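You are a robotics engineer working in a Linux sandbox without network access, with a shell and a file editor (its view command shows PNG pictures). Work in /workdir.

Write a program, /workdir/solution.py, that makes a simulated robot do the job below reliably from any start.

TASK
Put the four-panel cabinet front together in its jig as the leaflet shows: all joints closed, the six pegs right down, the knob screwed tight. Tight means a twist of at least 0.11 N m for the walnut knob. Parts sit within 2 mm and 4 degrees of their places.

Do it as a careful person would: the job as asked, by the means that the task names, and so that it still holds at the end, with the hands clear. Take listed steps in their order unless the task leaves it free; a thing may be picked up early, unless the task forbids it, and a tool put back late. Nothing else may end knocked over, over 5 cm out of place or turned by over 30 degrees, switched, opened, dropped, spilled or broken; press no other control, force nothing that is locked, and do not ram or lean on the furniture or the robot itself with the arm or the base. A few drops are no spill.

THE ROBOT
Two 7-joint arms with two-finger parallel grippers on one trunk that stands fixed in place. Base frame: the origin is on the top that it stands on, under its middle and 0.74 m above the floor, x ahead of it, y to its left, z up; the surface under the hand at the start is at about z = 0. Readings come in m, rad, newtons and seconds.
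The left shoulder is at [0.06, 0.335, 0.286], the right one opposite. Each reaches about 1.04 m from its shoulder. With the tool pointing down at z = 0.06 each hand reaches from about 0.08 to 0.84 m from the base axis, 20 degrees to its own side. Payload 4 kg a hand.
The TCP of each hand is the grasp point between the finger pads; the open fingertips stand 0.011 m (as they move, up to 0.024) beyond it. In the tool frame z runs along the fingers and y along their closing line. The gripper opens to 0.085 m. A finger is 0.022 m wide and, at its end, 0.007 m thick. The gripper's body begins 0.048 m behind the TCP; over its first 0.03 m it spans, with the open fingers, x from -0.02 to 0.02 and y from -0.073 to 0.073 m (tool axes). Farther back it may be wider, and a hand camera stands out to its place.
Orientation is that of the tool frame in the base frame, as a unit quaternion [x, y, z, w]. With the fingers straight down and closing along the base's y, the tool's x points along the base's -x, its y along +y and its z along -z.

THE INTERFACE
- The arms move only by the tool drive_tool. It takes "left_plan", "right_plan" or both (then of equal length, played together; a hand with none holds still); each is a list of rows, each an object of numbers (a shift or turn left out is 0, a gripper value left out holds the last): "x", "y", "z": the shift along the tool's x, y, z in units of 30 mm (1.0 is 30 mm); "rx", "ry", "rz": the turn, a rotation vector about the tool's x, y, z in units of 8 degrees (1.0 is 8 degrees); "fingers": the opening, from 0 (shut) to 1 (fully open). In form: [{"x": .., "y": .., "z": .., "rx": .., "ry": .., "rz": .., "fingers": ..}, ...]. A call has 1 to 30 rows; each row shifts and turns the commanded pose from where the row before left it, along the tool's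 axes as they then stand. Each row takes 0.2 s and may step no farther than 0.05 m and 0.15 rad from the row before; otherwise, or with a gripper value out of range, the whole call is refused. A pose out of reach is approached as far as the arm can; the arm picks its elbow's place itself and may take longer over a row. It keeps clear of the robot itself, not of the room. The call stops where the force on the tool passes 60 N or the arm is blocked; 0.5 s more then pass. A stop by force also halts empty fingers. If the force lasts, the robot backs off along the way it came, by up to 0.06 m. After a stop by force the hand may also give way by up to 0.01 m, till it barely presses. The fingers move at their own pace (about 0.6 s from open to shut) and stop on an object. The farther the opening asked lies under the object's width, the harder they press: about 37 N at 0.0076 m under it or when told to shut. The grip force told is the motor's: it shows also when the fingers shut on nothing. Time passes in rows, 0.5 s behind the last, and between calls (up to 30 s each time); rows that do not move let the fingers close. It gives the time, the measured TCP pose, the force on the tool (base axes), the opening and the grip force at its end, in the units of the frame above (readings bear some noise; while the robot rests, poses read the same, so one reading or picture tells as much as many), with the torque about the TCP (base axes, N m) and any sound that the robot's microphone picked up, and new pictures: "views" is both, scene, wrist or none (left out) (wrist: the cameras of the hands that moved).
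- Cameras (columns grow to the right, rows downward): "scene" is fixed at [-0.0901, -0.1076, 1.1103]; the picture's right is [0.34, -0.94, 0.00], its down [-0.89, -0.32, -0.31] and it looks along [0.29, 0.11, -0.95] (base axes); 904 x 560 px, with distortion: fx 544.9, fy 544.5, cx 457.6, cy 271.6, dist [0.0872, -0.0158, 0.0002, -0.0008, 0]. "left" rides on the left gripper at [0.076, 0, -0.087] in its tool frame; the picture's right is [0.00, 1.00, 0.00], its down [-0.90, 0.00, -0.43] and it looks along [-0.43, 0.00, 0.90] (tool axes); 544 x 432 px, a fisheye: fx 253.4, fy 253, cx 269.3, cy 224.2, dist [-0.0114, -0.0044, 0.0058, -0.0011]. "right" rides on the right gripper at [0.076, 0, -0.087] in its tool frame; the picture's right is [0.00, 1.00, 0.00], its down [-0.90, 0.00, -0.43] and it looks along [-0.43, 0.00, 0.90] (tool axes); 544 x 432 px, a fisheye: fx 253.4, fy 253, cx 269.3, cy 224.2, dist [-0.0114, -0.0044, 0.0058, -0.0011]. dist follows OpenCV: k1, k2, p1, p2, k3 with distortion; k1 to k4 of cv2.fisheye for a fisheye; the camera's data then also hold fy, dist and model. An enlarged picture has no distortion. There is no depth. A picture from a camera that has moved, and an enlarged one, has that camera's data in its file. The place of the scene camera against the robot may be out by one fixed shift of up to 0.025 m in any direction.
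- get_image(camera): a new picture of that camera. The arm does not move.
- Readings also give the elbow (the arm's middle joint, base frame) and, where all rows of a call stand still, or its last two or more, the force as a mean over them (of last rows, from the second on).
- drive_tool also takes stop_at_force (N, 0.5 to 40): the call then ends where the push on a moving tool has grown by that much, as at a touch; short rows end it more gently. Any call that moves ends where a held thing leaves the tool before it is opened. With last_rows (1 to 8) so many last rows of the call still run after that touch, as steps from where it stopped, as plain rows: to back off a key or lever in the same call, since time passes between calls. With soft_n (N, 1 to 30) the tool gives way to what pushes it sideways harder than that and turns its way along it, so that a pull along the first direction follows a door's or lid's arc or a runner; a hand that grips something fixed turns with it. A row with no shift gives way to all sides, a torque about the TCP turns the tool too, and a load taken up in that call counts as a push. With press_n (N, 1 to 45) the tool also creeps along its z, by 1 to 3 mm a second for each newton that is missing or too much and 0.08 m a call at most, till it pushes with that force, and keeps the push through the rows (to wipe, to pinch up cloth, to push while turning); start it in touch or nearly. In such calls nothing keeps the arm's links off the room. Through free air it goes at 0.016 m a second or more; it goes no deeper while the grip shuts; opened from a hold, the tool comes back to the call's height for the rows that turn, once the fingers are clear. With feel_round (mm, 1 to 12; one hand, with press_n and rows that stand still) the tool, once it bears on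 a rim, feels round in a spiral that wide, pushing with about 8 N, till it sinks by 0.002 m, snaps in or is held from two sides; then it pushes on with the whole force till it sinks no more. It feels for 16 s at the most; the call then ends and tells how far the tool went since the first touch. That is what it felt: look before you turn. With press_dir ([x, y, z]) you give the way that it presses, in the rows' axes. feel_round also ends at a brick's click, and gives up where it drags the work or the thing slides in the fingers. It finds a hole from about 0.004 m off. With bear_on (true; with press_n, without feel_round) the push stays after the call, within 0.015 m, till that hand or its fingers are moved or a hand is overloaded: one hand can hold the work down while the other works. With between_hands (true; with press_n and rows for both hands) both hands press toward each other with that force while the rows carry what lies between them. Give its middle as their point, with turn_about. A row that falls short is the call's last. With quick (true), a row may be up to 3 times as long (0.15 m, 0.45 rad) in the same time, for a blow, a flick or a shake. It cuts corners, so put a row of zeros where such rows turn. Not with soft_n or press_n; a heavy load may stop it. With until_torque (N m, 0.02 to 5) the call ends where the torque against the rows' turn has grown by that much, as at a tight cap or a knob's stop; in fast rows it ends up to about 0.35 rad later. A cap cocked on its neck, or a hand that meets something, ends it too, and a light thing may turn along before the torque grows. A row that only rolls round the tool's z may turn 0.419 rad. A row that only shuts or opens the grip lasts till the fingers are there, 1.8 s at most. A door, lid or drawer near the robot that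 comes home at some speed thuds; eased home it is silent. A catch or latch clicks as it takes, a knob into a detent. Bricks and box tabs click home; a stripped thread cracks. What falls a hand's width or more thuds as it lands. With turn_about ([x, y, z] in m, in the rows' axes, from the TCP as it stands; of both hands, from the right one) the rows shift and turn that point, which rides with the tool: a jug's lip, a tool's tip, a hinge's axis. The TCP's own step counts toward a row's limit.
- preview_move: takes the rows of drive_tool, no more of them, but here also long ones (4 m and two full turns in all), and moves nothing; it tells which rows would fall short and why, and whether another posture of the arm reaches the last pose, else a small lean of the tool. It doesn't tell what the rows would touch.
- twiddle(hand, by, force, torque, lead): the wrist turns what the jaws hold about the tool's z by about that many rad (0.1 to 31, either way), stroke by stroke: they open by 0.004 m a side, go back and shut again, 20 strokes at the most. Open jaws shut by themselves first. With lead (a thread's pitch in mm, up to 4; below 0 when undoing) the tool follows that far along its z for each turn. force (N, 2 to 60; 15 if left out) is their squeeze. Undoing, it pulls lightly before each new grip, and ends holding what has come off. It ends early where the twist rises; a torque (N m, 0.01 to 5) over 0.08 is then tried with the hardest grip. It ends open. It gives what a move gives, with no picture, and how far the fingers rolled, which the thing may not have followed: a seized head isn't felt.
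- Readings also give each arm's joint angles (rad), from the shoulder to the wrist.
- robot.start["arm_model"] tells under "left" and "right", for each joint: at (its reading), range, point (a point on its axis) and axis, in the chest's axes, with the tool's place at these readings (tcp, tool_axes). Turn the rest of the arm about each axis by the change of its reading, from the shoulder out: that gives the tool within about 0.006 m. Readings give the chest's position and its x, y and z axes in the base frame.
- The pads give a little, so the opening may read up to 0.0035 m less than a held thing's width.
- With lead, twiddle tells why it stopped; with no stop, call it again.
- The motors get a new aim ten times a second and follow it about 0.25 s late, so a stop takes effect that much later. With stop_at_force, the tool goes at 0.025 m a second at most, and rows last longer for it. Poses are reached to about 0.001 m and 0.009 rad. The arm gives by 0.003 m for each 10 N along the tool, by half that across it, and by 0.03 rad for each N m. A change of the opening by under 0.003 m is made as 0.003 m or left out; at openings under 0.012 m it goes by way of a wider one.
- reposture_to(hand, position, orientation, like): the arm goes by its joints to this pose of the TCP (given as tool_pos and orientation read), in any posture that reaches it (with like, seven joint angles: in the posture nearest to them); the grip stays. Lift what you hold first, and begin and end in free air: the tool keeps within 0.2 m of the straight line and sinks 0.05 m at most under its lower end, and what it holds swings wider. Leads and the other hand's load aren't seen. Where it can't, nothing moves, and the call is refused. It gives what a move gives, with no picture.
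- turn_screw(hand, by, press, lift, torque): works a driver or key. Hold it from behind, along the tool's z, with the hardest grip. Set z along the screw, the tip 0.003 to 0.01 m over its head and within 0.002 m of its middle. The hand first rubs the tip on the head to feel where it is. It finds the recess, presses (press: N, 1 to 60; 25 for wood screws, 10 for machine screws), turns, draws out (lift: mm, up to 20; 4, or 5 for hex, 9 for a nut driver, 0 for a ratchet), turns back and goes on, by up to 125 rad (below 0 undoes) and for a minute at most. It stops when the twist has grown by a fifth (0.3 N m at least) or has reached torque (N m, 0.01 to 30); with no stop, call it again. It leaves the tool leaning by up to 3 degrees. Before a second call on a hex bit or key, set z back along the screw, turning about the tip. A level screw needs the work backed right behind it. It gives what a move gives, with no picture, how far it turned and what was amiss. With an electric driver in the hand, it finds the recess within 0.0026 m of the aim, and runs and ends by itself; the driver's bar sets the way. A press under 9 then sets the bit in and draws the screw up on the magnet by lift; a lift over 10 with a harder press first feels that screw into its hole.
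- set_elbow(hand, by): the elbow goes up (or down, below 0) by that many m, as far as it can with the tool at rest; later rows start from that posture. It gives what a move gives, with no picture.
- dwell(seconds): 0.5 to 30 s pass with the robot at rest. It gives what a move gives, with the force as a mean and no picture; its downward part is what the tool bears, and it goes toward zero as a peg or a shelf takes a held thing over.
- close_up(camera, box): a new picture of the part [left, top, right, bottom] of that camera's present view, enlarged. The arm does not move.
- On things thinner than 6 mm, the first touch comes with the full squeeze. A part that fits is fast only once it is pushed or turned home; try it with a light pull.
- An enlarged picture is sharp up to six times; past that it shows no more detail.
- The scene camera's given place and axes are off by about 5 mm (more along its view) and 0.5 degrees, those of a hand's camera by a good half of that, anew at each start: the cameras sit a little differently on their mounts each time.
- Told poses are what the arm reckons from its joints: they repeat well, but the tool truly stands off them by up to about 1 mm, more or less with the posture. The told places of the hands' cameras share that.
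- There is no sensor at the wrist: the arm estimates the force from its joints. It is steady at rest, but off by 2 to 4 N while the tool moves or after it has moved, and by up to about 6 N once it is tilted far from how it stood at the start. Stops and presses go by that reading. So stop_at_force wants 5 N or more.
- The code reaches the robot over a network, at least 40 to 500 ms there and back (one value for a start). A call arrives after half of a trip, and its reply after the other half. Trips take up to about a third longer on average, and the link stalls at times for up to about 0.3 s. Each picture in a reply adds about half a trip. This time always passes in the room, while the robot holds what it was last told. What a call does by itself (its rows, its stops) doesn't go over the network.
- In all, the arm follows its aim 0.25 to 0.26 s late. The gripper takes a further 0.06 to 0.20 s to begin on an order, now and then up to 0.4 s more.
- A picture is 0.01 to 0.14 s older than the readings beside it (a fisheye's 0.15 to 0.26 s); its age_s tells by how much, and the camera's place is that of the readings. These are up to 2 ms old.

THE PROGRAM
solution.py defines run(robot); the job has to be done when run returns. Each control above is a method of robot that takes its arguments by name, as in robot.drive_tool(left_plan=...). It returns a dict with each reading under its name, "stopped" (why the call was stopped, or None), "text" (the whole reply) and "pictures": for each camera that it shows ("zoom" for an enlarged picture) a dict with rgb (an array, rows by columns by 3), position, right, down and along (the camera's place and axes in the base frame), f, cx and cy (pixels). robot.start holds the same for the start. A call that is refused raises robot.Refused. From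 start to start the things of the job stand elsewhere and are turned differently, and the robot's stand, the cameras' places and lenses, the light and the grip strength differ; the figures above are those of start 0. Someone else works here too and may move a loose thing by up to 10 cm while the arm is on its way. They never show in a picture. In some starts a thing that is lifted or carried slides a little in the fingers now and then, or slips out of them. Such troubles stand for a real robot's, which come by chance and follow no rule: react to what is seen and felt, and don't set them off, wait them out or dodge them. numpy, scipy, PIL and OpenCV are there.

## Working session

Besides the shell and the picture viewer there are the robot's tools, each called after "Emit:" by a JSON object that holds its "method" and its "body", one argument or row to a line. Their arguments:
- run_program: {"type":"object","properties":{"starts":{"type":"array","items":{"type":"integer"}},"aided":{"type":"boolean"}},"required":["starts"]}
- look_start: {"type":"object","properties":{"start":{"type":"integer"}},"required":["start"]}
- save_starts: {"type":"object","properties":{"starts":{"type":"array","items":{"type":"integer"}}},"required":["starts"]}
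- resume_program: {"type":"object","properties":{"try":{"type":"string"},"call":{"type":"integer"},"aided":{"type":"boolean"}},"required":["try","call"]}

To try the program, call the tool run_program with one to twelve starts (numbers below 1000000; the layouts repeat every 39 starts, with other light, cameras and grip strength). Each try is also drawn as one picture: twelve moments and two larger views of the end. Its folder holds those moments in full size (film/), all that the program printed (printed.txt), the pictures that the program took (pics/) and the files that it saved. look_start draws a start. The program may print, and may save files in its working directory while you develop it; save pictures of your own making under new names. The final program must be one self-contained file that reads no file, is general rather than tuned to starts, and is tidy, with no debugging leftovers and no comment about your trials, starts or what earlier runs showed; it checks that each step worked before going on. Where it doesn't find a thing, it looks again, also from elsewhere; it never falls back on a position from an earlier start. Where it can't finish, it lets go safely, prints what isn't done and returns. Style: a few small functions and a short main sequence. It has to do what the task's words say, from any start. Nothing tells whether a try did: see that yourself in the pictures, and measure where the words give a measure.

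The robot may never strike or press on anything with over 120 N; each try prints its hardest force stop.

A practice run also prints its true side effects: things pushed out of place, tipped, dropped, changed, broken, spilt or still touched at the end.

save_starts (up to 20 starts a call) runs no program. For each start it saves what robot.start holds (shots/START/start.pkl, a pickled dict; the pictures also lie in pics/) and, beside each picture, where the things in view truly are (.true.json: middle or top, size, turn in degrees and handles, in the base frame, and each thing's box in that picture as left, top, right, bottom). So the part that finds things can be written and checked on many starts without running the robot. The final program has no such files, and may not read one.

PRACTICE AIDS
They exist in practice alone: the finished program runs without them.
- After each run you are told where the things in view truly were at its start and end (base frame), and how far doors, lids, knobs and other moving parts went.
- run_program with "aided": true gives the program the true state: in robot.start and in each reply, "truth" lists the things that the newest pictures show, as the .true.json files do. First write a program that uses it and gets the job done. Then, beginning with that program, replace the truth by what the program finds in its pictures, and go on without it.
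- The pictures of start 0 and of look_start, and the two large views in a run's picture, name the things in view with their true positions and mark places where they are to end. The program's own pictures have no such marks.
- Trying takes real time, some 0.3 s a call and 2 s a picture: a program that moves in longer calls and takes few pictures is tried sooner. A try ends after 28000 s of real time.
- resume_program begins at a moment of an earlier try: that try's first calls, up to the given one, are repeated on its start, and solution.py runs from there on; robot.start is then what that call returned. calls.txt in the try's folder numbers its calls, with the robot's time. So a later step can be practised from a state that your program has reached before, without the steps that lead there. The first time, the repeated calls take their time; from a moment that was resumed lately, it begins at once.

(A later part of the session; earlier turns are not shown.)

```bash
cd /workdir; cat src/f_handle.py src/f_recover.py
```

```text
# ---------------------------------------------------------------- taking and setting down

@dataclass(eq=False)
class Hold:
    """How an arm works on a part: the tool's pose in the part's frame, and the opening that it comes down with."""
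    arm: Arm
    grip: np.ndarray
    opening: float


def width_of(part):
    return 2. * SHAPES[part.kind][0][1][1]


def grip_pose(width, along, tip, yaw, tilt):
    """The tool's pose in a part's frame with the fingers' lowest corner at the height tip."""
    return pose(along, 0, tip + 11 * abs(np.sin(np.radians(tilt))), yaw, tilt) @ DOWN @ pose(z=-finger_reach(width))


def grips(part, tilts=TILTS, alongs=()):
    """The ways to take a part, each as (cost, grip, opening)."""
    alongs = alongs or {'stile': (0, 30, -30, 70, -70, 105, -105), 'rail': (0, 20, -20, 38, -38), 'muntin': (0, 25, -25),
                        'panel': (0, 28, -28), 'fallen peg': (8, -8)}.get(part.kind, (0,))
    tips = {'rail': (4, 12), 'peg': (27,), 'knob': (11,), 'fallen peg': (.5,),
            'fallen stile': (17,), 'fallen rail': (17,), 'fallen muntin': (14,)}.get(part.kind, (3.5,))
    yaws, width = range(0, 360, 30) if part.kind in ROUND else (0, 180), width_of(part)
    return [(abs(along) / 35 + abs(tilt) / 12 + (tilt < -20) + .1 * tips.index(tip), grip_pose(width, along, tip, yaw, tilt), width + 10)
            for along in alongs for tip in tips for yaw in yaws for tilt in tilts]


def approach(tool):
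    """The poses that lead down to a grip: hovering, just above it, and at it."""
    return [pose(z=26) @ tool @ pose(z=-74), pose(z=26) @ tool, tool]


def course(hold, frames):
    """The poses of a hand that comes down at the first of the frames, goes through them and leaves from the last."""
    tools = [frame @ hold.grip for frame in frames]
    return approach(tools[0]) + (tools[1:] + approach(tools[-1])[1::-1] if tools[1:] else [])


def can_do(bench, part, hold, frames):
    """Whether the hand can come down on the part at the first of the frames and go with it through the others."""
    above, *work = course(hold, frames)
    boxes, balls = bench.things(but=part), hand_balls(hold.opening)
    fits = all(np.all(box_gaps(np.c_[carry(tool, balls[:, :3]), balls[:, 3]], boxes + bench.room()) > balls[:, 3] / 4) for tool in work[1:len(frames) + 1])
    return fits and reachable(bench, hold.arm, above, work, hold.opening, boxes)


def holds(bench, choices, frames):
    """The chosen grips with either arm, each as (cost of work at these frames, hold), the cheapest first."""
    costed = [(cost + sum(awkwardness(bench, arm, frame @ grip) for frame in frames), Hold(arm, grip, opening))
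              for cost, grip, opening in choices for arm in bench.arms]
    return sorted(costed, key=lambda pair: pair[0])


def plan_work(bench, part, choices, frames):
    """The cheapest hold that goes with the part through the frames."""
    for _, hold in holds(bench, choices, frames[-1:]):
        if can_do(bench, part, hold, frames):
            return hold
    raise Trouble(f'no hand can get at the {part.kind}')


def plan_carry(bench, part, goals, tilts=TILTS):
    """The cheapest (cost, hold, goal) that takes the part to one of the goals, or None."""
    choices = [(cost + awkwardness(bench, hold.arm, goal @ hold.grip), hold, goal)
               for cost, hold in holds(bench, grips(part, tilts), [part.frame]) for goal in goals]
    can_take = functools.cache(lambda hold: can_do(bench, part, hold, [part.frame]))
    return next(((cost, hold, goal) for cost, hold, goal in sorted(choices, key=lambda choice: choice[0])
                 if can_take(hold) and can_do(bench, part, hold, [goal])), None)


def gaps_round(bench, part, frame):
    """The gaps that points round the foot of the part, lying at this frame, would have to all else on the bench."""
    boxes = bench.things(but=part) + bench.room()[1:] + [box(pose(*arm.shoulder[:2]), (-45, 45), (-45, 45), (0, 300)) for arm in bench.arms]
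    edge = carry(frame, outline(part.kind)[:, :3] * [1, 1, 0] + [0, 0, 6])
    return box_gaps(np.c_[edge, np.zeros(len(edge))], boxes)


def free_spots(bench, part):
    """Frames on the bare bench where the part could lie for a while, the nearest to the jig first."""
    spots = grid(bench.jig.frame, (-200, 300), (-520, 520), 0, 40).reshape(-1, 3)
    for spot in sorted(spots, key=lambda spot: norm(spot - bench.jig.frame[:3, 3])):
        yield from (frame for frame in (pose(*spot[:2], 0, yaw) for yaw in range(0, 360, 45)) if gaps_round(bench, part, frame).min() > 25)


def takes(bench, part, frame):
    """The holds that can take the part if it lies at this frame, the cheapest first."""
    return (hold for _, hold in holds(bench, grips(part), [frame]) if can_do(bench, part, hold, [frame]))


def plan_detour(bench, part, goals, tilts=TILTS):
    """A (hold, spot) that takes the part to a spot from which another hold takes it to one of the goals."""
    possible = list(itertools.islice(takes(bench, part, part.frame), 4))
    for spot in free_spots(bench, part) if possible else ():
        hold = next((hold for hold in possible if can_do(bench, part, hold, [spot])), None)
        before, part.frame = part.frame, spot
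        onward = hold and plan_carry(bench, part, goals, tilts[:1])
        part.frame = before
        if onward:
            return hold, spot
    return None


def touches(part, height, alongs=(0,)):
    """The ways to set the lowest point of the shut fingers at a height over a part's middle line, each as (cost, grip, opening)."""
    return [(abs(along) / 20 + abs(tilt) / 12, pose(along, 0, height, yaw, tilt) @ DOWN @ pose(9 * np.sign(tilt), 0, -finger_reach(0)), 0)
            for along in alongs for yaw in range(0, 360, 30) for tilt in TILTS]


def plan_drag(bench, part):
    """A (hold, frame): fingertips on the part's top that draw it away from other things, to where a hand can grip it."""
    length, _, top = np.max(SHAPES[part.kind], (0, 2))
    for distance in (70, 120):
        tracks = [[pose(*carry(pose(yaw=yaw), (share * distance, 0, 0))) @ part.frame for share in (0, .1, .4, .7, 1)] for yaw in range(0, 360, 30)]
        for track in sorted(tracks, key=lambda track: -gaps_round(bench, part, track[-1]).min()):
            crowding = [np.sum(gaps_round(bench, part, frame) < 5) for frame in track]
            if max(np.diff(crowding)) <= 0 == crowding[-1] and all(any(takes(bench, part, frame)) for frame in track[3:]):
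                for _, hold in holds(bench, touches(part, top + 2, (0, length / 2, -length / 2)), [part.frame]):
                    if can_do(bench, part, hold, [part.frame, track[-1]]):
                        return hold, track[-1]
    raise Trouble(f'no hand can get at the {part.kind}')


def hover(bench, part, hold, frames):
    """Brings the hand over the first of the frames, ready for work at them."""
    above, *work = course(hold, frames)
    travel(bench, hold.arm, above, work, hold.opening, bench.things(but=part))


def check_place(bench, arm, part):
    """Measures the part from where the hand hovers."""
    if not measure(bench, look(bench, arm, part.corners()), part):
        raise Lost(part, 'is not where it was thought to be')


def come_down(part, hold):
    """Takes the hovering hand down to the part."""
    arm, (_, above, at) = hold.arm, approach(part.frame @ hold.grip)
    if not (arm.drive(straight(arm.aim, above), hold.opening) and norm(between(above, arm.measured)[0]) < 6 and arm.feel(at)):
        arm.mishaps.append(at)
        raise Lost(part, 'or something else was in the way of the fingers')


def take(part, hold):
    """Comes down on the part and shuts the fingers on it."""
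    arm = hold.arm
    come_down(part, hold)
    arm.set_fingers(0)
    if not -4 < arm.opening - width_of(part) < 2:
        raise Lost(part, 'was not between the fingers')


def let_go(arm, opening):
    """Opens the fingers so far, takes the hand up from its work, and opens it wide."""
    way_up = approach(arm.aim)[1::-1]
    for _ in range(2):
        if arm.drive([arm.aim] + straight(arm.aim, *way_up), opening, opening, opening, 85):
            return


def go(arm, *stations):
    if not arm.drive(straight(arm.aim, *stations, step=25)) or arm.opening < 3:
        raise Trouble(f'the {arm.name} arm was stopped: {arm.reply["stopped"]}')


def set_down(part, hold, goal):
    """Lowers the part, which is held over the goal, and lets it go."""
    go(hold.arm, pose(z=22) @ goal @ hold.grip)
    hold.arm.feel(goal @ hold.grip, force=15)
    part.frame = goal
    let_go(hold.arm, hold.opening)


def set_aside(bench, part, hold):
    """Puts the held part back, or else on a free spot of the bench."""
    go(hold.arm, pose(z=max(150 - hold.arm.aim[2, 3], 0)) @ hold.arm.aim)
    for spot in itertools.chain([part.frame], free_spots(bench, part)):
        if can_do(bench, part, hold, [spot]):
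            hover(bench, part, hold, [spot])
            return set_down(part, hold, spot)


def check_held(part, arm):
    """A part that has slipped out of the fingers is to be sought under the hand."""
    if arm.opening < width_of(part) - 5 or 'left the tool' in (arm.reply['stopped'] or ''):
        part.kind, part.frame = {'peg': 'fallen peg'}.get(part.kind, part.kind), pose(*arm.measured[:2, 3])
        raise Lost(part, 'slipped out of the fingers')


@contextlib.contextmanager
def carrying(bench, part, hold):
    """Watches over a part in the air, and sets it aside after trouble."""
    arm, (length, width, height) = hold.arm, np.max(SHAPES[part.kind], (0, 2))
    middles = [(x, 0, height / 2) for x in np.linspace(width - length, length - width, int(length / 12) + 1)]
    arm.load = [(*middle, min(width, 16)) for middle in carry(inv(hold.grip), middles)]
    try:
        yield
    except Trouble:
        check_held(part, arm)
        with contextlib.suppress(Trouble):
            set_aside(bench, part, hold)
        check_held(part, arm)
        raise
    finally:
        arm.load = []


def bring(bench, part, hold, goal):
    """Takes the part from where it lies and holds it high over the goal."""
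    hover(bench, part, hold, [part.frame])
    check_place(bench, hold.arm, part)
    take(part, hold)
    with carrying(bench, part, hold):
        go(hold.arm, *approach(hold.arm.aim)[1::-1])
        hover(bench, part, hold, [goal])


def shift(bench, part, hold, goal):
    """Takes the part from where it lies and sets it down at the goal."""
    bring(bench, part, hold, goal)
    with carrying(bench, part, hold):
        set_down(part, hold, goal)


def drag(bench, part):
    """Draws the part along under the fingertips, feeling for its top, as it may lean; it has to be found again after that."""
    hold, end = plan_drag(bench, part)
    arm, step = hold.arm, (end - part.frame)[:2, 3]
    hover(bench, part, hold, [part.frame, end])
    measure(bench, look(bench, arm, part.corners()), part)
    arm.set_fingers(0)
    arm.feel(*approach(pose(z=-7) @ part.frame @ hold.grip)[1:], force=10)
    arm.feel(*(pose(*share * step, -3) @ arm.aim for share in (0, 1)), force=30)
    let_go(arm, 0)
    part.frame = end
    raise Lost(part, 'had to be drawn clear')


def plan_fetch(bench, part, goals, tilts=TILTS):
    """The (hold, goal) that carries the part to one of the goals, after moving it to a better spot if that is needed."""
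    plan = plan_carry(bench, part, goals, tilts)
    if plan is None:
        detour = plan_detour(bench, part, goals, tilts)
        if detour is None:
            drag(bench, part)
        shift(bench, part, *detour)
        plan = plan_carry(bench, part, goals, tilts)
    if plan is None:
        raise Trouble(f'no hand can carry the {part.kind} to its place')
    return plan[1:]


def handiest(bench, parts, goals):
    """Of parts that are alike, the one that is easiest to carry to the goals."""
    return min(parts, key=lambda part: (plan_carry(bench, part, goals) or [np.inf])[0])


# ---------------------------------------------------------------- what has fallen or was moved

def relocate(bench, part):
    """Seeks a part that is not where it was thought to be: from above that place, then over the whole bench."""
    place = part.frame[:3, 3]
    near = look_at(bench, place[None], [place + (x, y, 340) for x, y in ((0, 0), (80, 0), (80, 100), (80, -100))], False)
    views = [near] if near else []
    if part.kind == 'peg':
        find_parts(bench, views, bench.named('rack'))
        find_pegs(bench)
    for shift in (0, 50, None):
        missing = find_parts(bench, views, part) if views else [part]
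        if not missing:
            return
        if shift is not None:
            views += [view for arm in bench.arms for view in survey(bench, arm, shift)]
    raise Trouble(f'a {missing[0].kind} is not to be found')


def roll_over(bench, bar):
    """Tips a bar that lies on its side over its lower edge, so far that it falls flat when let go, if there is room for that."""
    for side in (1, -1):
        track = [bar.frame @ rigid((0, 10 * side, 0), (-side * angle, 0, 0)) @ pose(y=-10 * side) for angle in np.linspace(0, .92, 5)]
        hold = next((hold for hold in takes(bench, bar, bar.frame) if can_do(bench, bar, hold, track)), None)
        if hold and gaps_round(bench, bar, bar.frame @ pose(y=35 * side)).min() > 5:
            hover(bench, bar, hold, track)
            check_place(bench, hold.arm, bar)
            moved = bar.frame @ inv(track[0])
            take(bar, hold)
            hold.arm.feel(*(moved @ frame @ hold.grip for frame in track[1:]), force=20)
            let_go(hold.arm, hold.opening - 4)
            go(hold.arm, pose(z=60) @ hold.arm.aim)
            raise Lost(bar, 'had to be rolled over')


def lay_flat(bench, part):
    """Looks closely at a part that was found again: on its side it is rolled over, leaning on something it is drawn clear."""
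    view, kind = look_down_on(bench, part), part.kind
    if view is None or measure(bench, view, part) and not (kind == 'muntin' and shows_groove(view, part.frame @ pose(0, -10, 22))):
        return
    try:
        part.kind = 'fallen ' + kind
        if part.kind in SHAPES and measure(bench, view, part):
            roll_over(bench, part)
    finally:
        part.kind = kind
    drag(bench, part)
```

```bash
cd /workdir; cat src/g_assemble.py src/h_fasten.py src/z_main.py; cat src/dev_log.py src/dev_x.py 2>/dev/null || cat dev_log.py dev_x.py
```

```text
# ---------------------------------------------------------------- the frame and its panels

@dataclass
class Seat:
    """A part's lane in the jig, and the x at which it is set down, to which the fingers slide and then push it, and of its home."""
    name: str
    y: float
    yaw: float
    entry: float
    release: float
    push: float
    home: float

    def frame(self, jig, x, aside=0., turn=0.):
        return jig @ pose(x, self.y + aside, BOARD, self.yaw + turn)


# Parts that have a stop are pushed towards a point beyond it. Muntins and outer panels float in their grooves.
SEATS = [Seat('plain stile', 0, 90, 70, 92, 126, 110),
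         *(Seat(name, y, yaw, 12, 51, 57, 41) for name, y, yaw in (('middle rail', 0, 0), ('end rail', 114, 180), ('end rail', -114, 0))),
         *(Seat(name, y, 90, *stages) for name, *stages in (('panel', -65, 48, 89, 73), ('muntin', -50, 14, 41.5, 41), ('panel', -65, -16, 8.5, 9))
           for y in (57, -57)),
         Seat('knob stile', 0, -90, -60, -50, -12, -28)]

# Parts that fill their gaps go in askew, as (x, aside, turn): one corner first, then along that side of the gap
# until the other corner is in as well. A panel first eases the middle rail aside with its inner corner.
ASKEW = {'plain stile': ((78, -3, 0), (85.5, -3, -2.5), (85.5, 3, -2.5), (91, 2.5, 0)),
         'muntin': ((-30, 0, 0), (-28, -2, -4), (-22.5, -2, -4), (-22.5, 3, -4), (-17.5, 2, -1)),
         'panel': ((-66, 2, 6), (-60, 2, 6), (-60, -5, 6), (-66, -2, 3), (-66, -2, -6), (-60, -2, -6), (-60, 5, -6), (-55, 1, 0))}


def entries(bench, seat):
    """The frames in which a part may be set down before its lane; an end rail keeps off the side block there."""
    aside = -5 * np.sign(seat.y) * (seat.name == 'end rail')
    turns = (0, 180) if seat.name in ('middle rail', 'panel', 'muntin') else (0,)
    return [seat.frame(bench.jig.frame, seat.entry, aside, turn) for turn in turns]


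def way_in(seat, jig):
    """The frames that a held part goes through into the mouth of its lane."""
    stations, out = ((seat.entry + 3, 0, 0), *ASKEW.get(seat.name, ())), np.sign(seat.y) or 1
    return [seat.frame(jig, x, aside * out, turn * out) for x, aside, turn in stations]


def progress(bench, part, seat):
    """The jig's x of a part that lies in or before its lane, else None."""
    for turn in range(len(entries(bench, seat))):
        frame = part.frame @ pose(yaw=180 * turn)
        x, y, _ = carry(inv(bench.jig.frame), frame[:3, 3])
        if abs(y - seat.y) < 12 and seat.entry - 15 < x < seat.home + 5 and abs(wrapped(yaw_of(inv(bench.jig.frame) @ frame) - seat.yaw)) < 10:
            part.frame = frame
            return x
    return None


def advance(hold, seat, goal, force):
    """Moves the hand along the lane towards the x of goal; what sticks early is worked from side to side."""
    arm = hold.arm

    def reached():
        return (inv(arm.jig) @ arm.measured @ inv(hold.grip))[0, 3]

    def feel(*stations):
        return arm.feel(*(seat.frame(arm.jig, *station) @ hold.grip for station in stations), force=force, step=3)

    if not feel((goal, 0)) and reached() < min(goal, seat.home) - 5:
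        print('WIGGLE at', reached())  # dev
        feel(*((reached() + ahead, aside) for ahead, aside in ((2, 0), (3, -3.5), (4, 3.5), (5, 0))), (goal, 0))
    return reached()


def slide_in(bench, part, seat):
    """Grips the part that lies before its lane and slides it in as far as the fingers have room; returns the arm."""
    floats = part.kind not in HOLES
    frames = [part.frame, *way_in(seat, bench.jig.frame), seat.frame(bench.jig.frame, min(seat.release, seat.home))]
    hold = plan_work(bench, part, grips(part, alongs=(0,) * floats), frames)
    arm = hold.arm
    hover(bench, part, hold, frames)
    check_place(bench, arm, part)
    take(part, hold)
    if arm.feel(*(frame @ hold.grip for frame in way_in(seat, arm.jig)), force=15, step=3):
        if floats:
            # Only when it lies loose on the board is its tongue level with the grooves.
            arm.set_fingers(arm.opening + 4)
        advance(hold, seat, seat.release, 16)
    reached = arm.measured @ inv(hold.grip)
    part.frame = pose(*reached[:2, 3], BOARD, yaw_of(reached))
    let_go(arm, hold.opening)
    print('SLID', seat.name, (inv(arm.jig) @ reached)[:3, 3])  # dev
    if (progress(bench, part, seat) or seat.entry) < min(seat.release, seat.home) - 5:
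        raise Trouble(f'the {seat.name} caught on its way in')
    return arm


def push_home(bench, part, seat):
    """Pushes the part along its lane with shut fingers; returns the arm."""
    back = np.max(SHAPES[part.kind], (0, 2))[int(part.kind != 'rail')] + (11.5 if part.kind in ('panel', 'rail') else 12.3)
    pushes = [(abs(tilt) / 12, inv(pose(yaw=seat.yaw)) @ pose(-back) @ grip_pose(0, 0, 3.5, yaw, tilt), 0)
              for yaw in (90, -90) for tilt in TILTS[:5]]
    start = progress(bench, part, seat) - 8
    frames = [seat.frame(bench.jig.frame, x) for x in (start, seat.home)]
    hold = plan_work(bench, part, pushes, frames)
    arm = hold.arm
    hover(bench, part, hold, frames)
    part.frame = seat.frame(arm.jig, start)
    come_down(part, hold)
    reached = advance(hold, seat, seat.push, 20)
    print('PUSH', seat.name, 'reached', round(reached - seat.home, 2))  # dev
    part.frame = seat.frame(arm.jig, min(reached, seat.home))
    back_off = seat.frame(arm.jig, reached - 4) @ hold.grip
    arm.drive(straight(arm.aim, back_off, pose(z=26) @ back_off, pose(35) @ approach(back_off)[0]), 0, 0, 0, 85)
    return arm


def short_of_home(bench, arm, part, seat):
    """How far a picture shows the rear edge of a part in its lane to be short of home."""
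    view = look(bench, arm, part.corners())
    rear, _ = np.min(carry(inv(arm.jig), part.corners()), axis=0)[:2]
    edges = np.c_[outline(part.kind), np.ones(len(outline(part.kind)))]
    edges = edges[(carry(inv(arm.jig) @ part.frame, edges[:, :3])[:, 0] < rear + 1) & (edges[:, 3:5] @ part.frame[0, :2] < -.9)]
    edges = edges[view.sees(carry(part.frame, edges[:, :3]))]
    frames = np.array([pose(x) @ part.frame for x in np.arange(-6, 6, .1)])
    scores = contrasts(view, frames, edges, .6).mean(1)
    print('REAR', seat.name, round(scores.max(), 1), round(carry(inv(arm.jig), frames[np.argmax(scores), :3, 3])[0] - seat.home, 2), len(edges))  # dev
    if not scores.max() > 2:
        raise Lost(part, 'is not in its lane')
    part.frame = frames[np.argmax(scores)]
    return seat.home - carry(inv(arm.jig), part.frame[:3, 3])[0]


def close_up_joints(bench, part, seat):
    if short_of_home(bench, push_home(bench, part, seat), part, seat) > 3.5:
        raise Trouble(f'the {seat.name} did not go home')


def install(bench, seat):
    """Fetches a part for the seat, unless one is already on its way there, and works it home."""
    identify(bench)
    parts = bench.loose(seat.name)
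    part = next((part for part in parts if progress(bench, part, seat) is not None), None)
    if part is None:
        part = handiest(bench, parts, entries(bench, seat))
        shift(bench, part, *plan_fetch(bench, part, entries(bench, seat)))
    arm = slide_in(bench, part, seat) if progress(bench, part, seat) < min(seat.release, seat.home) - 5 else None
    if not (arm and part.kind == 'rail' and short_of_home(bench, arm, part, seat) < 1.5):
        close_up_joints(bench, part, seat)
    part.fitted = True


# ---------------------------------------------------------------- the pegs and the knob

def upright(part, place):
    """Frames that stand a round part at a place, turned any way; for a fallen peg, on either end."""
    ends = [pose(0, 0, 21, 0, tilt) @ pose(z=-4) for tilt in (90, -90)] if part.kind == 'fallen peg' else [pose()]
    return [pose(*place, yaw) @ end for yaw in range(0, 360, 30) for end in ends]


def is_at(part, place):
    return part.kind in ROUND and norm(part.frame[:2, 3] - place[:2]) < 6


def bring_over(bench, part, place, foot, find, tilts):
    """Fetches a round part and holds it over the hole or stud that find sees near the place; returns its hold and goal."""
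    hold, goal = plan_fetch(bench, part, upright(part, (*place[:2], foot)), tilts)
    bring(bench, part, hold, goal)
    view = look(bench, hold.arm, around(place, 14))
    print('FOUND', find(view, place) - place)  # dev
    return hold, pose(*(find(view, place) - place)[:2]) @ goal


def lower_onto(hold, goal, force):
    """Lowers the held part towards the goal until it touches; returns how far above the goal it has stayed."""
    down = goal @ hold.grip
    go(hold.arm, pose(z=26) @ down)
    hold.arm.feel(pose(z=-1) @ down, force=force, step=1.5)
    print('LOWERED', hold.arm.measured[2, 3] - down[2, 3])  # dev
    return hold.arm.measured[2, 3] - down[2, 3]


def press_down(bench, part, force):
    """Presses on a round part's top with shut fingers; returns how far that stands above where it should."""
    hold = plan_work(bench, part, touches(part, SHAPES[part.kind][0][2][1] + 18), [part.frame])
    arm, down = hold.arm, pose(z=-18) @ part.frame @ hold.grip
    hover(bench, part, hold, [part.frame])
    look(bench, arm, around(part.corners(), 25))  # dev
    come_down(part, hold)
    arm.feel(pose(z=-14) @ down, force=force, step=2)
    height = arm.measured[2, 3] - down[2, 3]
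    print('TOP', part.kind, height)  # dev
    let_go(arm, 0)
    if height < -4:
        raise Lost(part, 'does not stand in its place')
    return height


def set_peg(bench, peg, hole):
    """Sets the peg into the hole, trying all round where it lands on the rim. False, and it is put back, if it sinks nowhere."""
    tilts = (45, -45) if peg.kind == 'fallen peg' else TILTS[:5]
    hold, goal = bring_over(bench, peg, hole, PEG_FOOT, find_hole, tilts)
    with carrying(bench, peg, hold):
        for offset in (0, 0), (3, 0), (-3, 0), (0, 3), (0, -3):
            if lower_onto(hold, pose(*offset) @ goal, 12) < 8:
                break
        else:
            set_aside(bench, peg, hold)
            return False
    peg.kind, peg.frame = 'peg', pose(*(goal @ pose(z=4))[:2, 3], PEG_FOOT)
    let_go(hold.arm, hold.opening)
    return True


def drive_peg(bench, hole):
    pegs = bench.loose('peg', 'fallen peg')
    peg = min(pegs, key=lambda peg: (not is_at(peg, hole), peg.kind == 'peg', norm(peg.frame[:3, 3] - hole)))
    if not (is_at(peg, hole) or set_peg(bench, peg, hole)) or press_down(bench, peg, 15) > 3:
        close_up_joints(bench, bench.named('knob stile'), SEATS[-1])
        raise Trouble('a peg did not go right down')
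    peg.fitted = True


def screw_knob(bench):
    """Sets the knob on its stud, screws it on until the twist has risen well past tight, and feels that it is down."""
    knob, stud = bench.named('knob'), carry(bench.named('knob stile').frame, STUD)
    if is_at(knob, stud):
        hold = plan_work(bench, knob, grips(knob, TILTS[:1]), [knob.frame])
        hover(bench, knob, hold, [knob.frame])
        take(knob, hold)
    else:
        hold, goal = bring_over(bench, knob, stud, stud[2], lambda view, place: find_stud(view, place)[0], TILTS[:1])
        with carrying(bench, knob, hold):
            lower_onto(hold, goal, 6)
        knob.frame = goal
    arm = hold.arm
    for _ in range(3):
        arm.order('twiddle', hand=arm.name, by=22, force=20, torque=.18, lead=1)
        arm.aim, stop = arm.measured, arm.reply['stopped'] or ''
        print('KNOB height', (arm.measured - knob.frame @ hold.grip)[2, 3], stop)  # dev
        look(bench, arm, around(stud, 25))  # dev
        if stop:
            break
    let_go(arm, hold.opening)
    if press_down(bench, knob, 12) > 3 or 'rose to the torque' not in stop:
        raise Trouble('the knob is not tight')
    knob.fitted = True


# ---------------------------------------------------------------- the job

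def look_round(bench):
    """Finds all the parts, and how the hands' cameras sit."""
    views = []
    for arm in bench.arms[::-1]:
        views += survey(bench, arm)
        calibrate(bench, arm)
    for view in views:
        view.camera = view.tool @ view.arm.mount
    counts = {'rack': 1, 'stile': 2, 'rail': 3, 'muntin': 2, 'panel': 4, 'knob': 1, 'peg': 6}
    bench.parts = [Part(kind) for kind, count in counts.items() for _ in range(count)]
    if find_parts(bench, views):
        views += [view for arm in bench.arms for view in survey(bench, arm, 50)]
        for part in find_parts(bench, views):
            raise Trouble(f'a {part.kind} is not to be found')
    find_pegs(bench)
    if bench.loose('fallen peg'):
        raise Trouble('not all pegs are to be seen in the rack')


def clear_hands(bench):
    """Lets go of whatever a hand still holds, lowering it first until it rests, and takes the hands up."""
    for arm in bench.arms:
        if 3 < arm.opening < 60 and arm.reply[arm.name + '_grasp_force'] > 5:
            arm.feel(pose(z=30 - arm.aim[2, 3]) @ arm.aim)
        if arm.opening < 80 or arm.aim[2, 3] < 85:
            let_go(arm, arm.opening + 10)


def persist(bench, step, *details):
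    """Does a step; where it goes wrong, lets go, seeks what is lost and starts over."""
    lost = None
    for tries_left in reversed(range(9)):
        try:
            if lost:
                relocate(bench, lost)
                if 'peg' not in lost.kind:
                    lay_flat(bench, lost)
            return step(bench, *details)
        except Trouble as trouble:
            clear_hands(bench)
            if not tries_left:
                raise
            print(f'{trouble}; trying again')
            lost = trouble.part if isinstance(trouble, Lost) else None


def assemble(bench):
    for seat in SEATS:
        persist(bench, install, seat)
    for name in ('plain stile', 'knob stile'):
        for hole in carry(bench.named(name).frame, HOLES['stile']):
            persist(bench, drive_peg, hole)
    persist(bench, screw_knob)
    persist(bench, close_up_joints, bench.named('knob stile'), SEATS[-1])


def run(robot):
    bench = Bench(robot, [Arm(robot, name) for name in ('left', 'right')])
    try:
        views = [View(bench, arm, robot.start['pictures'][arm.name]) for arm in bench.arms]
        bench.jig = find_jig(bench, views)
        bench.leaflet = find_leaflet(bench, views)
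        persist(bench, look_round)
        assemble(bench)
        print('The cabinet front is together.')
    except Trouble as trouble:
        left = [part.name or part.kind for part in bench.parts if not part.fitted and part.kind != 'rack']
        print(f'Not done, because {trouble}. Not fitted: {", ".join(left) or "nothing"}.')


# ================= DEV ONLY =================
import pickle, time, traceback, inspect, copy
np.set_printoptions(precision=2, suppress=True, linewidth=220)
DEV = dict(calls=0, truth=None, views=0, clock=0)
class Proxy:
    def __init__(s, r): s.r = r; s.start = r.start; s.Refused = r.Refused; DEV['truth'] = r.start.get('truth')
    def __getattr__(s, n):
        f = getattr(s.r, n)
        def g(**k):
            DEV['calls'] += 1
            r = f(**k)
            if r.get('pictures'): DEV['truth'] = r.get('truth')
            DEV['clock'] = r.get('clock', DEV['clock'])
            if n in ('twiddle',) or 'feel_round' in k: print('   TEXT', DEV['clock'], ' | '.join(l for l in r['text'].split('\n') if not l.startswith(('left_', 'right_', 'chest', 'clock')))[:500])
            elif n == 'drive_tool' and ('short' in r.get('text', '') or 'reach' in r.get('text', '')): print('   SHORT', ' | '.join(l for l in r['text'].split('\n') if not l.startswith(('left_', 'right_', 'chest', 'clock')))[:400])
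            elif 'sound' in r or 'heard' in r.get('text', ''): print('   SOUND', r.get('sound'), r['text'][:200].replace('\n', ' | '))
            return r
        return g
_view_init, _drive, _reposture, _measure, _persist, _run = View.__init__, Arm.drive, Arm.reposture, measure, persist, run
def _vi(self, bench, arm, picture):
    _view_init(self, bench, arm, picture)
    self.tag = '/'.join(f.function for f in inspect.stack()[1:8] if f.function[0] not in '<_')
    self.n = DEV['views']; DEV['views'] += 1; self.truth = DEV['truth']
    rec = dict(arm=arm.name, tint=arm.tint, armjig=arm.jig, picture=picture, tool=self.tool, camera=self.camera, opening=self.opening, blockers=self.blockers, tag=self.tag, truth=self.truth, leaflet=bench.leaflet,
               clock=DEV['clock'], jig=None if bench.jig is None else bench.jig.frame.copy(), parts=[(p.kind, p.name, None if p.frame is None else p.frame.copy(), p.fitted) for p in bench.parts])
    with open('views.pkl', 'ab') as f: pickle.dump(rec, f)
    print(f'  VIEW {self.n} call {DEV["calls"]} {self.tag}')
View.__init__ = _vi
def _dr(self, poses, *opening, **k):
    lim = self.limits; self.limits = lim + [-1, 1]
    pred = self.follow(self.joints, poses); self.limits = lim
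    ok = _drive(self, poses, *opening, **k)
    sh, tu = between(poses[-1], self.measured)
    who = [f.function for f in inspect.stack()[1:4]]
    print(f"  {DEV['calls']:4d} {self.reply['clock']:6.1f} {self.name[0]} {who[0][:9]:9s} {who[1][:9]:9s} n{len(poses):2d} to {poses[-1][:3, 3].round(1)} err {poses[-1][:3, :3] @ sh} {(poses[-1][:3, :3] @ tu * 1000).round()} dq {np.abs(pred[-1] - self.joints).max() if pred else -1:.2f} w {self.opening:.1f} F {self.force.round(1)} {(self.reply['stopped'] or '')[:60]}")
    return ok
Arm.drive = _dr
_sf = Arm.set_fingers
def _sfl(self, opening):
    _sf(self, opening)
    sh, tu = between(self.aim, self.measured)
    print(f"  {DEV['calls']:4d} {self.reply['clock']:6.1f} {self.name[0]} fingers {opening:.1f} err {self.aim[:3, :3] @ sh} w {self.opening:.1f} F {self.force.round(1)} {(self.reply['stopped'] or '')[:60]}")
Arm.set_fingers = _sfl
def _rp(self, joints, *a):
    q0 = self.joints
    ok = _reposture(self, joints, *a)
    print(f"  {DEV['calls']:4d} {self.reply['clock']:6.1f} {self.name[0]} REPOSTURE {q0} -> {joints} got {self.joints} {self.reply['stopped'] or ''}")
    return ok
Arm.reposture = _rp
def true_of(view, part):
    things = view.truth['things'] if isinstance(view.truth, dict) else view.truth or []
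    c = [t for t in things if part.kind.split()[-1] in t['name'].split()[-1] or part.kind == 'muntin' and 'muntin' in t['name']]
    return min(c, key=lambda t: norm(np.multiply(t['centre'][:2], 1000) - part.frame[:2, 3])) if c else None
def measure(bench, view, part, *a, **k):
    b = part.frame
    r = _measure(bench, view, part, *a, **k)
    t = true_of(view, part)
    e = '' if t is None else f"| {t['name']} off {part.frame[:2, 3] - np.multiply(t['centre'][:2], 1000)} {wrapped(yaw_of(part.frame) - t['yaw'] - 90 * (part.kind == 'rail')):.1f} z {t['foot_top_z']} tilt {t['tilt']}"
    j = inv(bench.jig.frame) @ part.frame
    print(f'  MEASURE v{view.n} {part.kind} {part.name} {r} moved {part.frame[:2, 3] - b[:2, 3]} {wrapped(yaw_of(part.frame) - yaw_of(b)):.1f} jig {j[:2, 3]} {yaw_of(j):.1f} {e}')
    return r
_soh = short_of_home
def short_of_home(bench, arm, part, seat):
    r = _soh(bench, arm, part, seat)
    import types
    t = true_of(types.SimpleNamespace(truth=DEV['truth']), part)
    if t: print('   TRUE', t['name'], t['centre'], t['yaw'], 'x-home', round(t['centre'][0] * 1000 - 311.7 - seat.home, 1))
    return r
def dump(bench, name):
    st = dict(arms=[{k: v for k, v in a.__dict__.items() if k not in ('robot', 'reply')} for a in bench.arms], jig=bench.jig.frame, leaflet=bench.leaflet,
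              parts=[p.__dict__ for p in bench.parts], calls=DEV['calls'], lens={a.name: {k: (v if k != 'rgb' else v.shape) for k, v in bench.robot.start['pictures'][a.name].items()} for a in bench.arms})
    pickle.dump(st, open(f'state_{DEV["calls"]}.pkl', 'wb'))
def persist(bench, step, *place):
    print(f'STEP {step.__name__} call {DEV["calls"]} clock {DEV["clock"]}', *[f'{p.name} {p.y}' for p in place if isinstance(p, Seat)])
    dump(bench, step.__name__)
    return _persist(bench, step, *place)
def run(robot):
    try:
        _run(Proxy(robot))
    except Exception:
        print(traceback.format_exc())
    print('END clock', DEV['clock'], 'calls', DEV['calls'], 'cpu', time.process_time())
    print(' ' * 2500)

# ---- drop experiments
RNG = np.random.default_rng(int(time.time()) % 1000)
def lift(bench, part, hold):
    hover(bench, part, hold, [part.frame]); check_place(bench, hold.arm, part); take(part, hold)
    go(hold.arm, *approach(hold.arm.aim)[1::-1])
def fling(bench, part):
    spot = next(s for s in free_spots(bench, part) if gaps_round(bench, part, s).min() > 55 and plan_carry(bench, part, [s], TILTS[:5]))
    hold, goal = plan_fetch(bench, part, [spot], TILTS[:5])
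    bring(bench, part, hold, goal)
    arm = hold.arm
    a, v = RNG.uniform(0, 360), RNG.uniform(0, 25)
    step = pose(*carry(pose(yaw=a), (v, 0, 0)))
    arm.drive([step @ arm.aim, step @ step @ arm.aim], arm.opening + 4)
    arm.set_fingers(85)
    print('DROPPED', part.kind, v)
    part.frame = pose(*arm.measured[:2, 3])
def test_knob(bench):
    knob = bench.named('knob')
    for i in range(3):
        fling(bench, knob)
        relocate(bench, knob)
        view = look_down_on(bench, knob)
        if not measure(bench, view, knob): break
def test_peg(bench):
    peg = bench.loose('peg')[0]
    fling(bench, peg); peg.kind = 'fallen peg'
    relocate(bench, peg)
    measure(bench, look_down_on(bench, peg), peg)
def test_roll(bench, kind):
    identify(bench) if kind == 'rail' else None
    for part in bench.loose(kind):
        for side in (1, -1):
            w = width_of(part) / 2
            track = [part.frame @ rigid((0, w * side, up), (-side * angle, 0, 0)) @ pose(y=-w * side) for angle, up in zip(np.linspace(0, 1.03 if kind == 'muntin' else 1.2, 5), np.linspace(0, 4 if kind == 'muntin' else 14, 5))]
            hold = next((h for _, h in holds(bench, [(0, grip_pose(2 * w, 0, 13, y, 0), 2 * w + 8) for y in (0, 180)], [part.frame]) if can_do(bench, part, h, track)), None)
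            if hold and gaps_round(bench, part, part.frame @ pose(y=35 * side)).min() > 5:
                hover(bench, part, hold, track); check_place(bench, hold.arm, part)
                moved = part.frame @ inv(track[0])
                take(part, hold)
                hold.arm.feel(*(moved @ f @ hold.grip for f in track[1:]), force=20)
                let_go(hold.arm, hold.opening); go(hold.arm, pose(z=70) @ hold.arm.aim)
                print('PROVOKED side', kind)
                return recover(bench, part)
def recover(bench, part):
    once = [1]
    def step(bench):
        if once: once.pop(); raise Lost(part, 'was dropped on purpose')
        print('RECOVERED', part.kind, part.frame[:3, 3])
    persist(bench, step)
def test_lean(bench, kind):
    for i in range(40):
        side = RNG.choice([-1, 1])
        x, y = ((-86.5 - RNG.uniform(3, 14), RNG.uniform(-120, 120)), (RNG.uniform(-60, 120), side * (160 + RNG.uniform(2, 14))))[RNG.integers(2)]
        goal = bench.jig.frame @ pose(x, y, 38, RNG.uniform(0, 360))
        part = bench.loose(kind)[RNG.integers(len(bench.loose(kind)))]
        plan = plan_carry(bench, part, [goal], TILTS[:3]) if gaps_round(bench, part, pose(z=-38) @ goal).min() == 0 else None
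        if plan:
            _, hold, _ = plan
            bring(bench, part, hold, goal); go(hold.arm, goal @ hold.grip); let_go(hold.arm, hold.opening)
            part.frame = goal
            print('PROVOKED lean', kind, x, y)
            return recover(bench, part)
def assemble(bench):
    for test, *a in (test_roll, 'muntin'), (test_lean, 'panel'), (test_roll, 'rail'), (test_lean, 'rail'), (test_lean, 'muntin'), (test_peg,), (test_knob,):
        print('TEST', test.__name__, *a, 'call', DEV['calls'])
        try:
            test(bench, *a)
        except Trouble as t:
            print('TESTFAIL', t); clear_hands(bench)
            try:
                if isinstance(t, Lost): relocate(bench, t.part)
            except Trouble as t: print('TESTFAIL2', t)
        except Exception:
            print(traceback.format_exc()); clear_hands(bench)
```

```bash
cd /workdir; cat tmp/tr.sh tmp/lg.sh tmp/vw.py tmp/sub.py; ls; ls tries 2>/dev/null | tail -40; tmp/tr.sh 014 | cut -c1-170
```

```text
#!/bin/bash
# tr.sh run : troubles per start
for d in $(ls -d /workdir/runs/$1_start* | sort -V); do echo "== $(basename $d)"; awk '/^STEP/{s=$0} /trying again|^Not done|^The cab|Error/{if(s!=p)print " [" substr(s,6) "]"; p=s; print "    " substr($0,1,130)}' $d/printed.txt | uniq -c | sed 's/^ *1 //;s/^ *\([0-9]*\) /x\1/'; done
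#!/bin/bash
# lg.sh run_start fromcall tocall [width]
awk -v a=$2 -v b=$3 '/^ +[0-9]+ +[0-9.]+ [lr] /{c=$1} c>=a&&c<=b&&NF' /workdir/runs/$1/printed.txt | sed -E 's/ +/ /g; s/\[ /[/g; s/ \]/]/g; s/ dq [-0-9.]+//; s/stopped in row ([0-9]+) \([a-z]+ hand\): the/STOP\1/; s/(VIEW [0-9]+) call [0-9]+ look\/([a-z_]+).*/\1 \2/' | cut -c1-${4:-170}
"""vw.py out run:n run:n ... : montage of views"""
import sys;sys.path.insert(0,'tmp');from mock import *
load(globals())
ims=[];C={}
for a in sys.argv[2:]:
    r,ns=a.split(':')
    V=C.setdefault(r,None) or read_views(r,globals());C[r]=V
    for n in ns.split(','):
        v=V[int(n)];im=v.picture['rgb'][...,::-1];h,w=im.shape[:2];s=min(600/w,450/h)
        im=cv2.resize(im,None,fx=s,fy=s,interpolation=cv2.INTER_AREA);o=np.zeros((450,600,3),np.uint8);o[:im.shape[0],:im.shape[1]]=im
        cv2.putText(o,f'{r} v{v.n} {v.tag[:40]}',(4,14),0,.45,(0,255,255),1);ims.append(o)
c=2 if len(ims)<=4 else 3
while len(ims)%c: ims.append(ims[0]*0)
cv2.imwrite(sys.argv[1],np.vstack([np.hstack(ims[i:i+c]) for i in range(0,len(ims),c)]))
def sub(p,*pairs):
    s=open(p).read()
    for a,b in pairs:
        assert a in s,(p,a)
        s=s.replace(a,b)
    open(p,'w').write(s)
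def cut(p,a,b,new):
    s=open(p).read();i=s.index(a);j=s.index(b,i) if b else len(s)
    open(p,'w').write(s[:i]+new+s[j:])
__pycache__
dev_log.py
dev_x.py
mk.sh
pics
runs
shots
solution.py
src
start0
tmp
== 014_start1
x[install call 119 clock 252.7 end rail -114]
x2    the end rail caught on its way in; trying again
x[close_up_joints call 458 clock 1112.3 knob stile 0]
xThe cabinet front is together.
== 014_start2
x[install call 135 clock 284.9 panel 57]
xthe panel slipped out of the fingers; trying again
x[install call 169 clock 353.5 panel -57]
xthe panel caught on its way in; trying again
x[install call 254 clock 522.1 panel 57]
x2    the panel slipped out of the fingers; trying again
x[install call 298 clock 603.3 panel -57]
xthe panel slipped out of the fingers; trying again
xthe panel is not in its lane; trying again
xthe panel or something else was in the way of the fingers; trying again
xthe panel caught on its way in; trying again
xNot done, because the panel did not go home. Not fitted: knob stile, panel, knob, peg, peg, peg, peg, peg, peg.
== 014_start3
x[close_up_joints call 440 clock 969.0 knob stile 0]
xThe cabinet front is together.
== 014_start6
x[close_up_joints call 453 clock 1167.4 knob stile 0]
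xThe cabinet front is together.
== 014_start13
x[install call 99 clock 200.8 end rail 114]
xthe end rail was not between the fingers; trying again
x[close_up_joints call 464 clock 1077.3 knob stile 0]
xThe cabinet front is together.
== 014_start23
x[install call 82 clock 164.6 middle rail 0]
xthe middle rail slipped out of the fingers; trying again
x[install call 112 clock 214.7 end rail 114]
x2    the end rail slipped out of the fingers; trying again
x[install call 297 clock 580.3 panel -57]
xthe panel slipped out of the fingers; trying again
x[close_up_joints call 484 clock 1104.8 knob stile 0]
xThe cabinet front is together.
== 014_start24
x[install call 262 clock 593.5 panel -57]
xthe panel or something else was in the way of the fingers; trying again
x[close_up_joints call 457 clock 1215.2 knob stile 0]
xThe cabinet front is together.
== 014_start49
x[install call 120 clock 266.1 end rail -114]
xthe end rail had to be drawn within reach; trying again
x[install call 173 clock 393.3 panel -57]
x2    the panel slipped out of the fingers; trying again
x[install call 293 clock 644.0 panel -57]
x4    the panel is not where it was thought to be; trying again
xNot done, because the panel is not where it was thought to be. Not fitted: knob stile, panel, knob, peg, peg, peg, peg, peg, peg.
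== 014_start57
x[install call 260 clock 509.8 panel -57]
xthe panel had to be drawn within reach; trying again
x[close_up_joints call 456 clock 1044.6 knob stile 0]
xThe cabinet front is together.
== 014_start69
x[install call 118 clock 242.3 end rail -114]
x2    the end rail caught on its way in; trying again
x[install call 230 clock 458.1 muntin -57]
xthe muntin slipped out of the fingers; trying again
x[install call 289 clock 557.3 panel -57]
xthe panel had to be drawn within reach; trying again
x[drive_peg call 405 clock 793.0]
xa peg did not go right down; trying again
xthe peg does not stand in its place; trying again
x2    the fallen peg is not where it was thought to be; trying again
xNot done, because the fallen peg is not where it was thought to be. Not fitted: knob, peg, fallen peg, fallen peg.
== 014_start71
x[install call 220 clock 423.0 muntin -57]
xthe muntin slipped out of the fingers; trying again
x2    the muntin is not where it was thought to be; trying again
xthe muntin caught on its way in; trying again
xNot done, because the muntin is not where it was thought to be. Not fitted: knob stile, muntin, panel, panel, knob, peg, peg, peg,
== 014_start75
x[install call 115 clock 270.1 end rail -114]
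xthe end rail slipped out of the fingers; trying again
x[install call 268 clock 612.6 panel -57]
xthe panel had to be drawn within reach; trying again
x[close_up_joints call 451 clock 1168.7 knob stile 0]
xThe cabinet front is together.
```

```bash
cd /workdir; cat tmp/mock.py; for d in runs/015_start*; do echo $d; awk '/^TEST test_peg/{p=1} /^TEST test_knob/{p=0} p&&/VIEW|MEASURE|DROPPED|TESTFAIL/' $d/printed.txt | cut -c1-150 | tail -4; done
```

```text
"""kinematic mock robot"""
import pickle,sys,glob,time
import numpy as np
class Mock:
    class Refused(Exception): pass
    def __init__(s,start,G):
        s.G=G;s.start=pickle.load(open(f'/workdir/shots/{start}/start.pkl','rb'));s.clock=0;s.rep=0;s.reptime=0;s.calls=0;s.pics=0
        s.arms={n:G['Arm'](s,n) for n in('left','right')}
        for a in s.arms.values(): a.limits=a.limits+a.MARGINS[:,None]*[-1,1]
    def reply(s):
        r=dict(stopped=None,text='',clock=s.clock,pictures={});s.calls+=1
        for n,a in s.arms.items():
            r[n+'_joint angles']=list(a.joints);r[n+'_width']=a.opening/1000;r[n+'_force']=[0,0,0];r[n+'_tool_pos']=a.aim[:3,3]/1000
            r[n+'_orientation']=s.G['Rotation'].from_matrix(a.aim[:3,:3]).as_quat()
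        return r
    def drive_tool(s,**k):
        for n,a in s.arms.items():
            rows=k.get(n+'_plan',[]);assert len(rows)<=30
            for r in rows:
                sh=np.array([r.get(c,0) for c in'xyz'])*30;tu=np.radians([r.get('r'+c,0)*8 for c in'xyz'])
                assert np.linalg.norm(sh)<=50 and np.linalg.norm(tu)<=.15,(sh,tu)
                a.aim=a.aim@s.G['rigid'](sh,tu);q=a.solve(a.joints,a.aim);assert q is not None,(n,a.joints);a.joints=q
                s.clock+=max(.2,np.linalg.norm(sh)/25*('stop_at_force' in k))
                if 'fingers' in r: a.opening=85*r['fingers']
        s.clock+=.8
        return s.reply()
    def reposture_to(s,hand,position,orientation,like):
        a=s.arms[hand];dt=np.abs(a.joints-like).max()/.25+1;s.clock+=dt;s.rep+=1;s.reptime+=dt
        if s.G.get('VERB'): print('   reposture',hand,a.joints.round(2),np.round(like,2))
        a.joints=np.array(like);a.aim=s.G['pose'](*np.multiply(position,1000));a.aim[:3,:3]=s.G['Rotation'].from_quat(orientation).as_matrix()
        return s.reply()
    def get_image(s,camera): s.pics+=1;s.clock+=.4;return dict(pictures={camera:s.start['pictures'][camera]})
    def close_up(s,camera,box): s.pics+=1;s.clock+=.4;return dict(pictures={'zoom':s.start['pictures'][camera]})
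def load(G):
    for f in sorted(glob.glob('/workdir/src/[a-y]_*.py')): exec(compile(open(f).read(),f,'exec'),G)
    np.set_printoptions(precision=2,suppress=True,linewidth=170)
def read_views(run,G):
    import types
    out=[];f=open(f'/workdir/runs/{run}/views.pkl','rb')
    while True:
        try: r=pickle.load(f)
        except EOFError: break
        v=G['View'].__new__(G['View']);v.__dict__.update(r);v.arm=types.SimpleNamespace(name=r['arm']);v.n=len(out);out.append(v)
    return out
def rgb_at(v,P):
    import cv2
    return cv2.remap(v.picture['rgb'],v.pixels(P).astype(np.float32),None,cv2.INTER_LINEAR)[...,::-1].copy()
def true_parts(s,G):
    from truth import truth
    pose=G['pose'];out=[]
    for t in truth(s%39):
        n=t['name'];k=[k for k in('stile','rail','muntin','panel','peg') if k in n][0]
        out.append(G['Part'](k,pose(t['centre'][0]*1000,t['centre'][1]*1000,8*(k=='peg'),t['yaw']+90*(k=='rail')),n))
    return out
def bench_of(v,G):
    b=G['Bench'](None,[],G['Part']('jig',v.jig),v.leaflet,[G['Part'](k,f,n,fit) for k,n,f,fit in v.parts]);v.arm.tint=v.tint;v.arm.jig=v.armjig
    return b
def things(v): return v.truth['things'] if isinstance(v.truth,dict) else v.truth or []
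def centred(v,b,kind,G):
    """the part of this kind nearest to the picture's middle"""
    c=[p for p in b.parts if p.kind==kind];h,w=v.picture['rgb'].shape[:2]
    return min(c,key=lambda p:np.linalg.norm(v.pixels(p.frame[:3,3])-[w/2,h/2]))
runs/015_start40
DROPPED peg 14.73468038456586
  VIEW 39 call 113 look/look_at/relocate/test_peg/assemble/run/run
  VIEW 40 call 116 look/look_at/look_down_on/test_peg/assemble/run/run
  MEASURE v40 fallen peg  True moved [13.84 11.35] 4.9 jig [168.04 194.81] 88.7 | draw peg off [326.84 113.35] -97.1 z [0.0, 0.042] tilt 0
runs/015_start43
runs/015_start47
DROPPED peg 1.4177426500643993
  VIEW 55 call 169 look/look_at/relocate/test_peg/assemble/run/run
  VIEW 56 call 172 look/look_at/look_down_on/test_peg/assemble/run/run
  MEASURE v56 fallen peg  False moved [0. 0.] 0.0 jig [129.55 117.13] 96.0 | draw peg off [289. 117.] -84.0 z [0.0, 0.042] tilt 0
runs/015_start50
DROPPED peg 21.587307375716065
  VIEW 40 call 114 look/look_at/relocate/test_peg/assemble/run/run
  VIEW 41 call 116 look/look_at/look_down_on/test_peg/assemble/run/run
  MEASURE v41 fallen peg  False moved [0. 0.] 0.0 jig [127.11 -53.4 ] 96.0 | draw peg off [ -6. 180.] -178.0 z [0.008, 0.05] tilt 0
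runs/015_start53
DROPPED peg 5.4485707137100965
  VIEW 41 call 123 look/look_at/relocate/test_peg/assemble/run/run
  VIEW 42 call 125 look/look_at/look_down_on/test_peg/assemble/run/run
  MEASURE v42 fallen peg  False moved [0. 0.] 0.0 jig [ 267.32 -413.81] 139.9 | draw peg off [ 46. -64.] -151.0 z [0.008, 0.05] tilt 0
runs/015_start56
DROPPED peg 4.532317109083775
  VIEW 66 call 188 look/look_at/relocate/test_peg/assemble/run/run
  VIEW 67 call 190 look/look_at/look_down_on/test_peg/assemble/run/run
  MEASURE v67 fallen peg  False moved [0. 0.] 0.0 jig [ 133.09 -191.59] 96.1 | draw peg off [-29.  36.] -176.0 z [0.008, 0.05] tilt 0
runs/015_start59
DROPPED peg 22.7155295272173
  VIEW 39 call 116 look/look_at/relocate/test_peg/assemble/run/run
  VIEW 40 call 118 look/look_at/look_down_on/test_peg/assemble/run/run
  MEASURE v40 fallen peg  True moved [13.91 -6.77] -1.9 jig [ 186.43 -124.59] 74.2 | draw peg off [ 70.91 173.23] 146.1 z [0.008, 0.05] tilt 0
runs/015_start62
  VIEW 76 call 254 look/looks/survey/relocate/test_peg/assemble/run
  VIEW 77 call 256 look/looks/survey/relocate/test_peg/assemble/run
  VIEW 78 call 258 look/look_at/look_down_on/test_peg/assemble/run/run
  MEASURE v78 fallen peg  False moved [0. 0.] 0.0 jig [-158.59  168.27] 76.1 
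runs/015_start65
DROPPED peg 14.974441309169281
  VIEW 39 call 115 look/look_at/relocate/test_peg/assemble/run/run
  VIEW 40 call 117 look/look_at/look_down_on/test_peg/assemble/run/run
  MEASURE v40 fallen peg  True moved [  3.48 -14.89] 6.1 jig [129.74 103.01] 89.9 
runs/015_start68
DROPPED peg 11.106308578127544
  VIEW 80 call 245 look/look_at/relocate/test_peg/assemble/run/run
  VIEW 81 call 247 look/look_at/look_down_on/test_peg/assemble/run/run
  MEASURE v81 fallen peg  False moved [0. 0.] 0.0 jig [ 180.83 -182.72] 12.0 | draw peg off [-23.  55.] 86.0 z [0.008, 0.05] tilt 0
```

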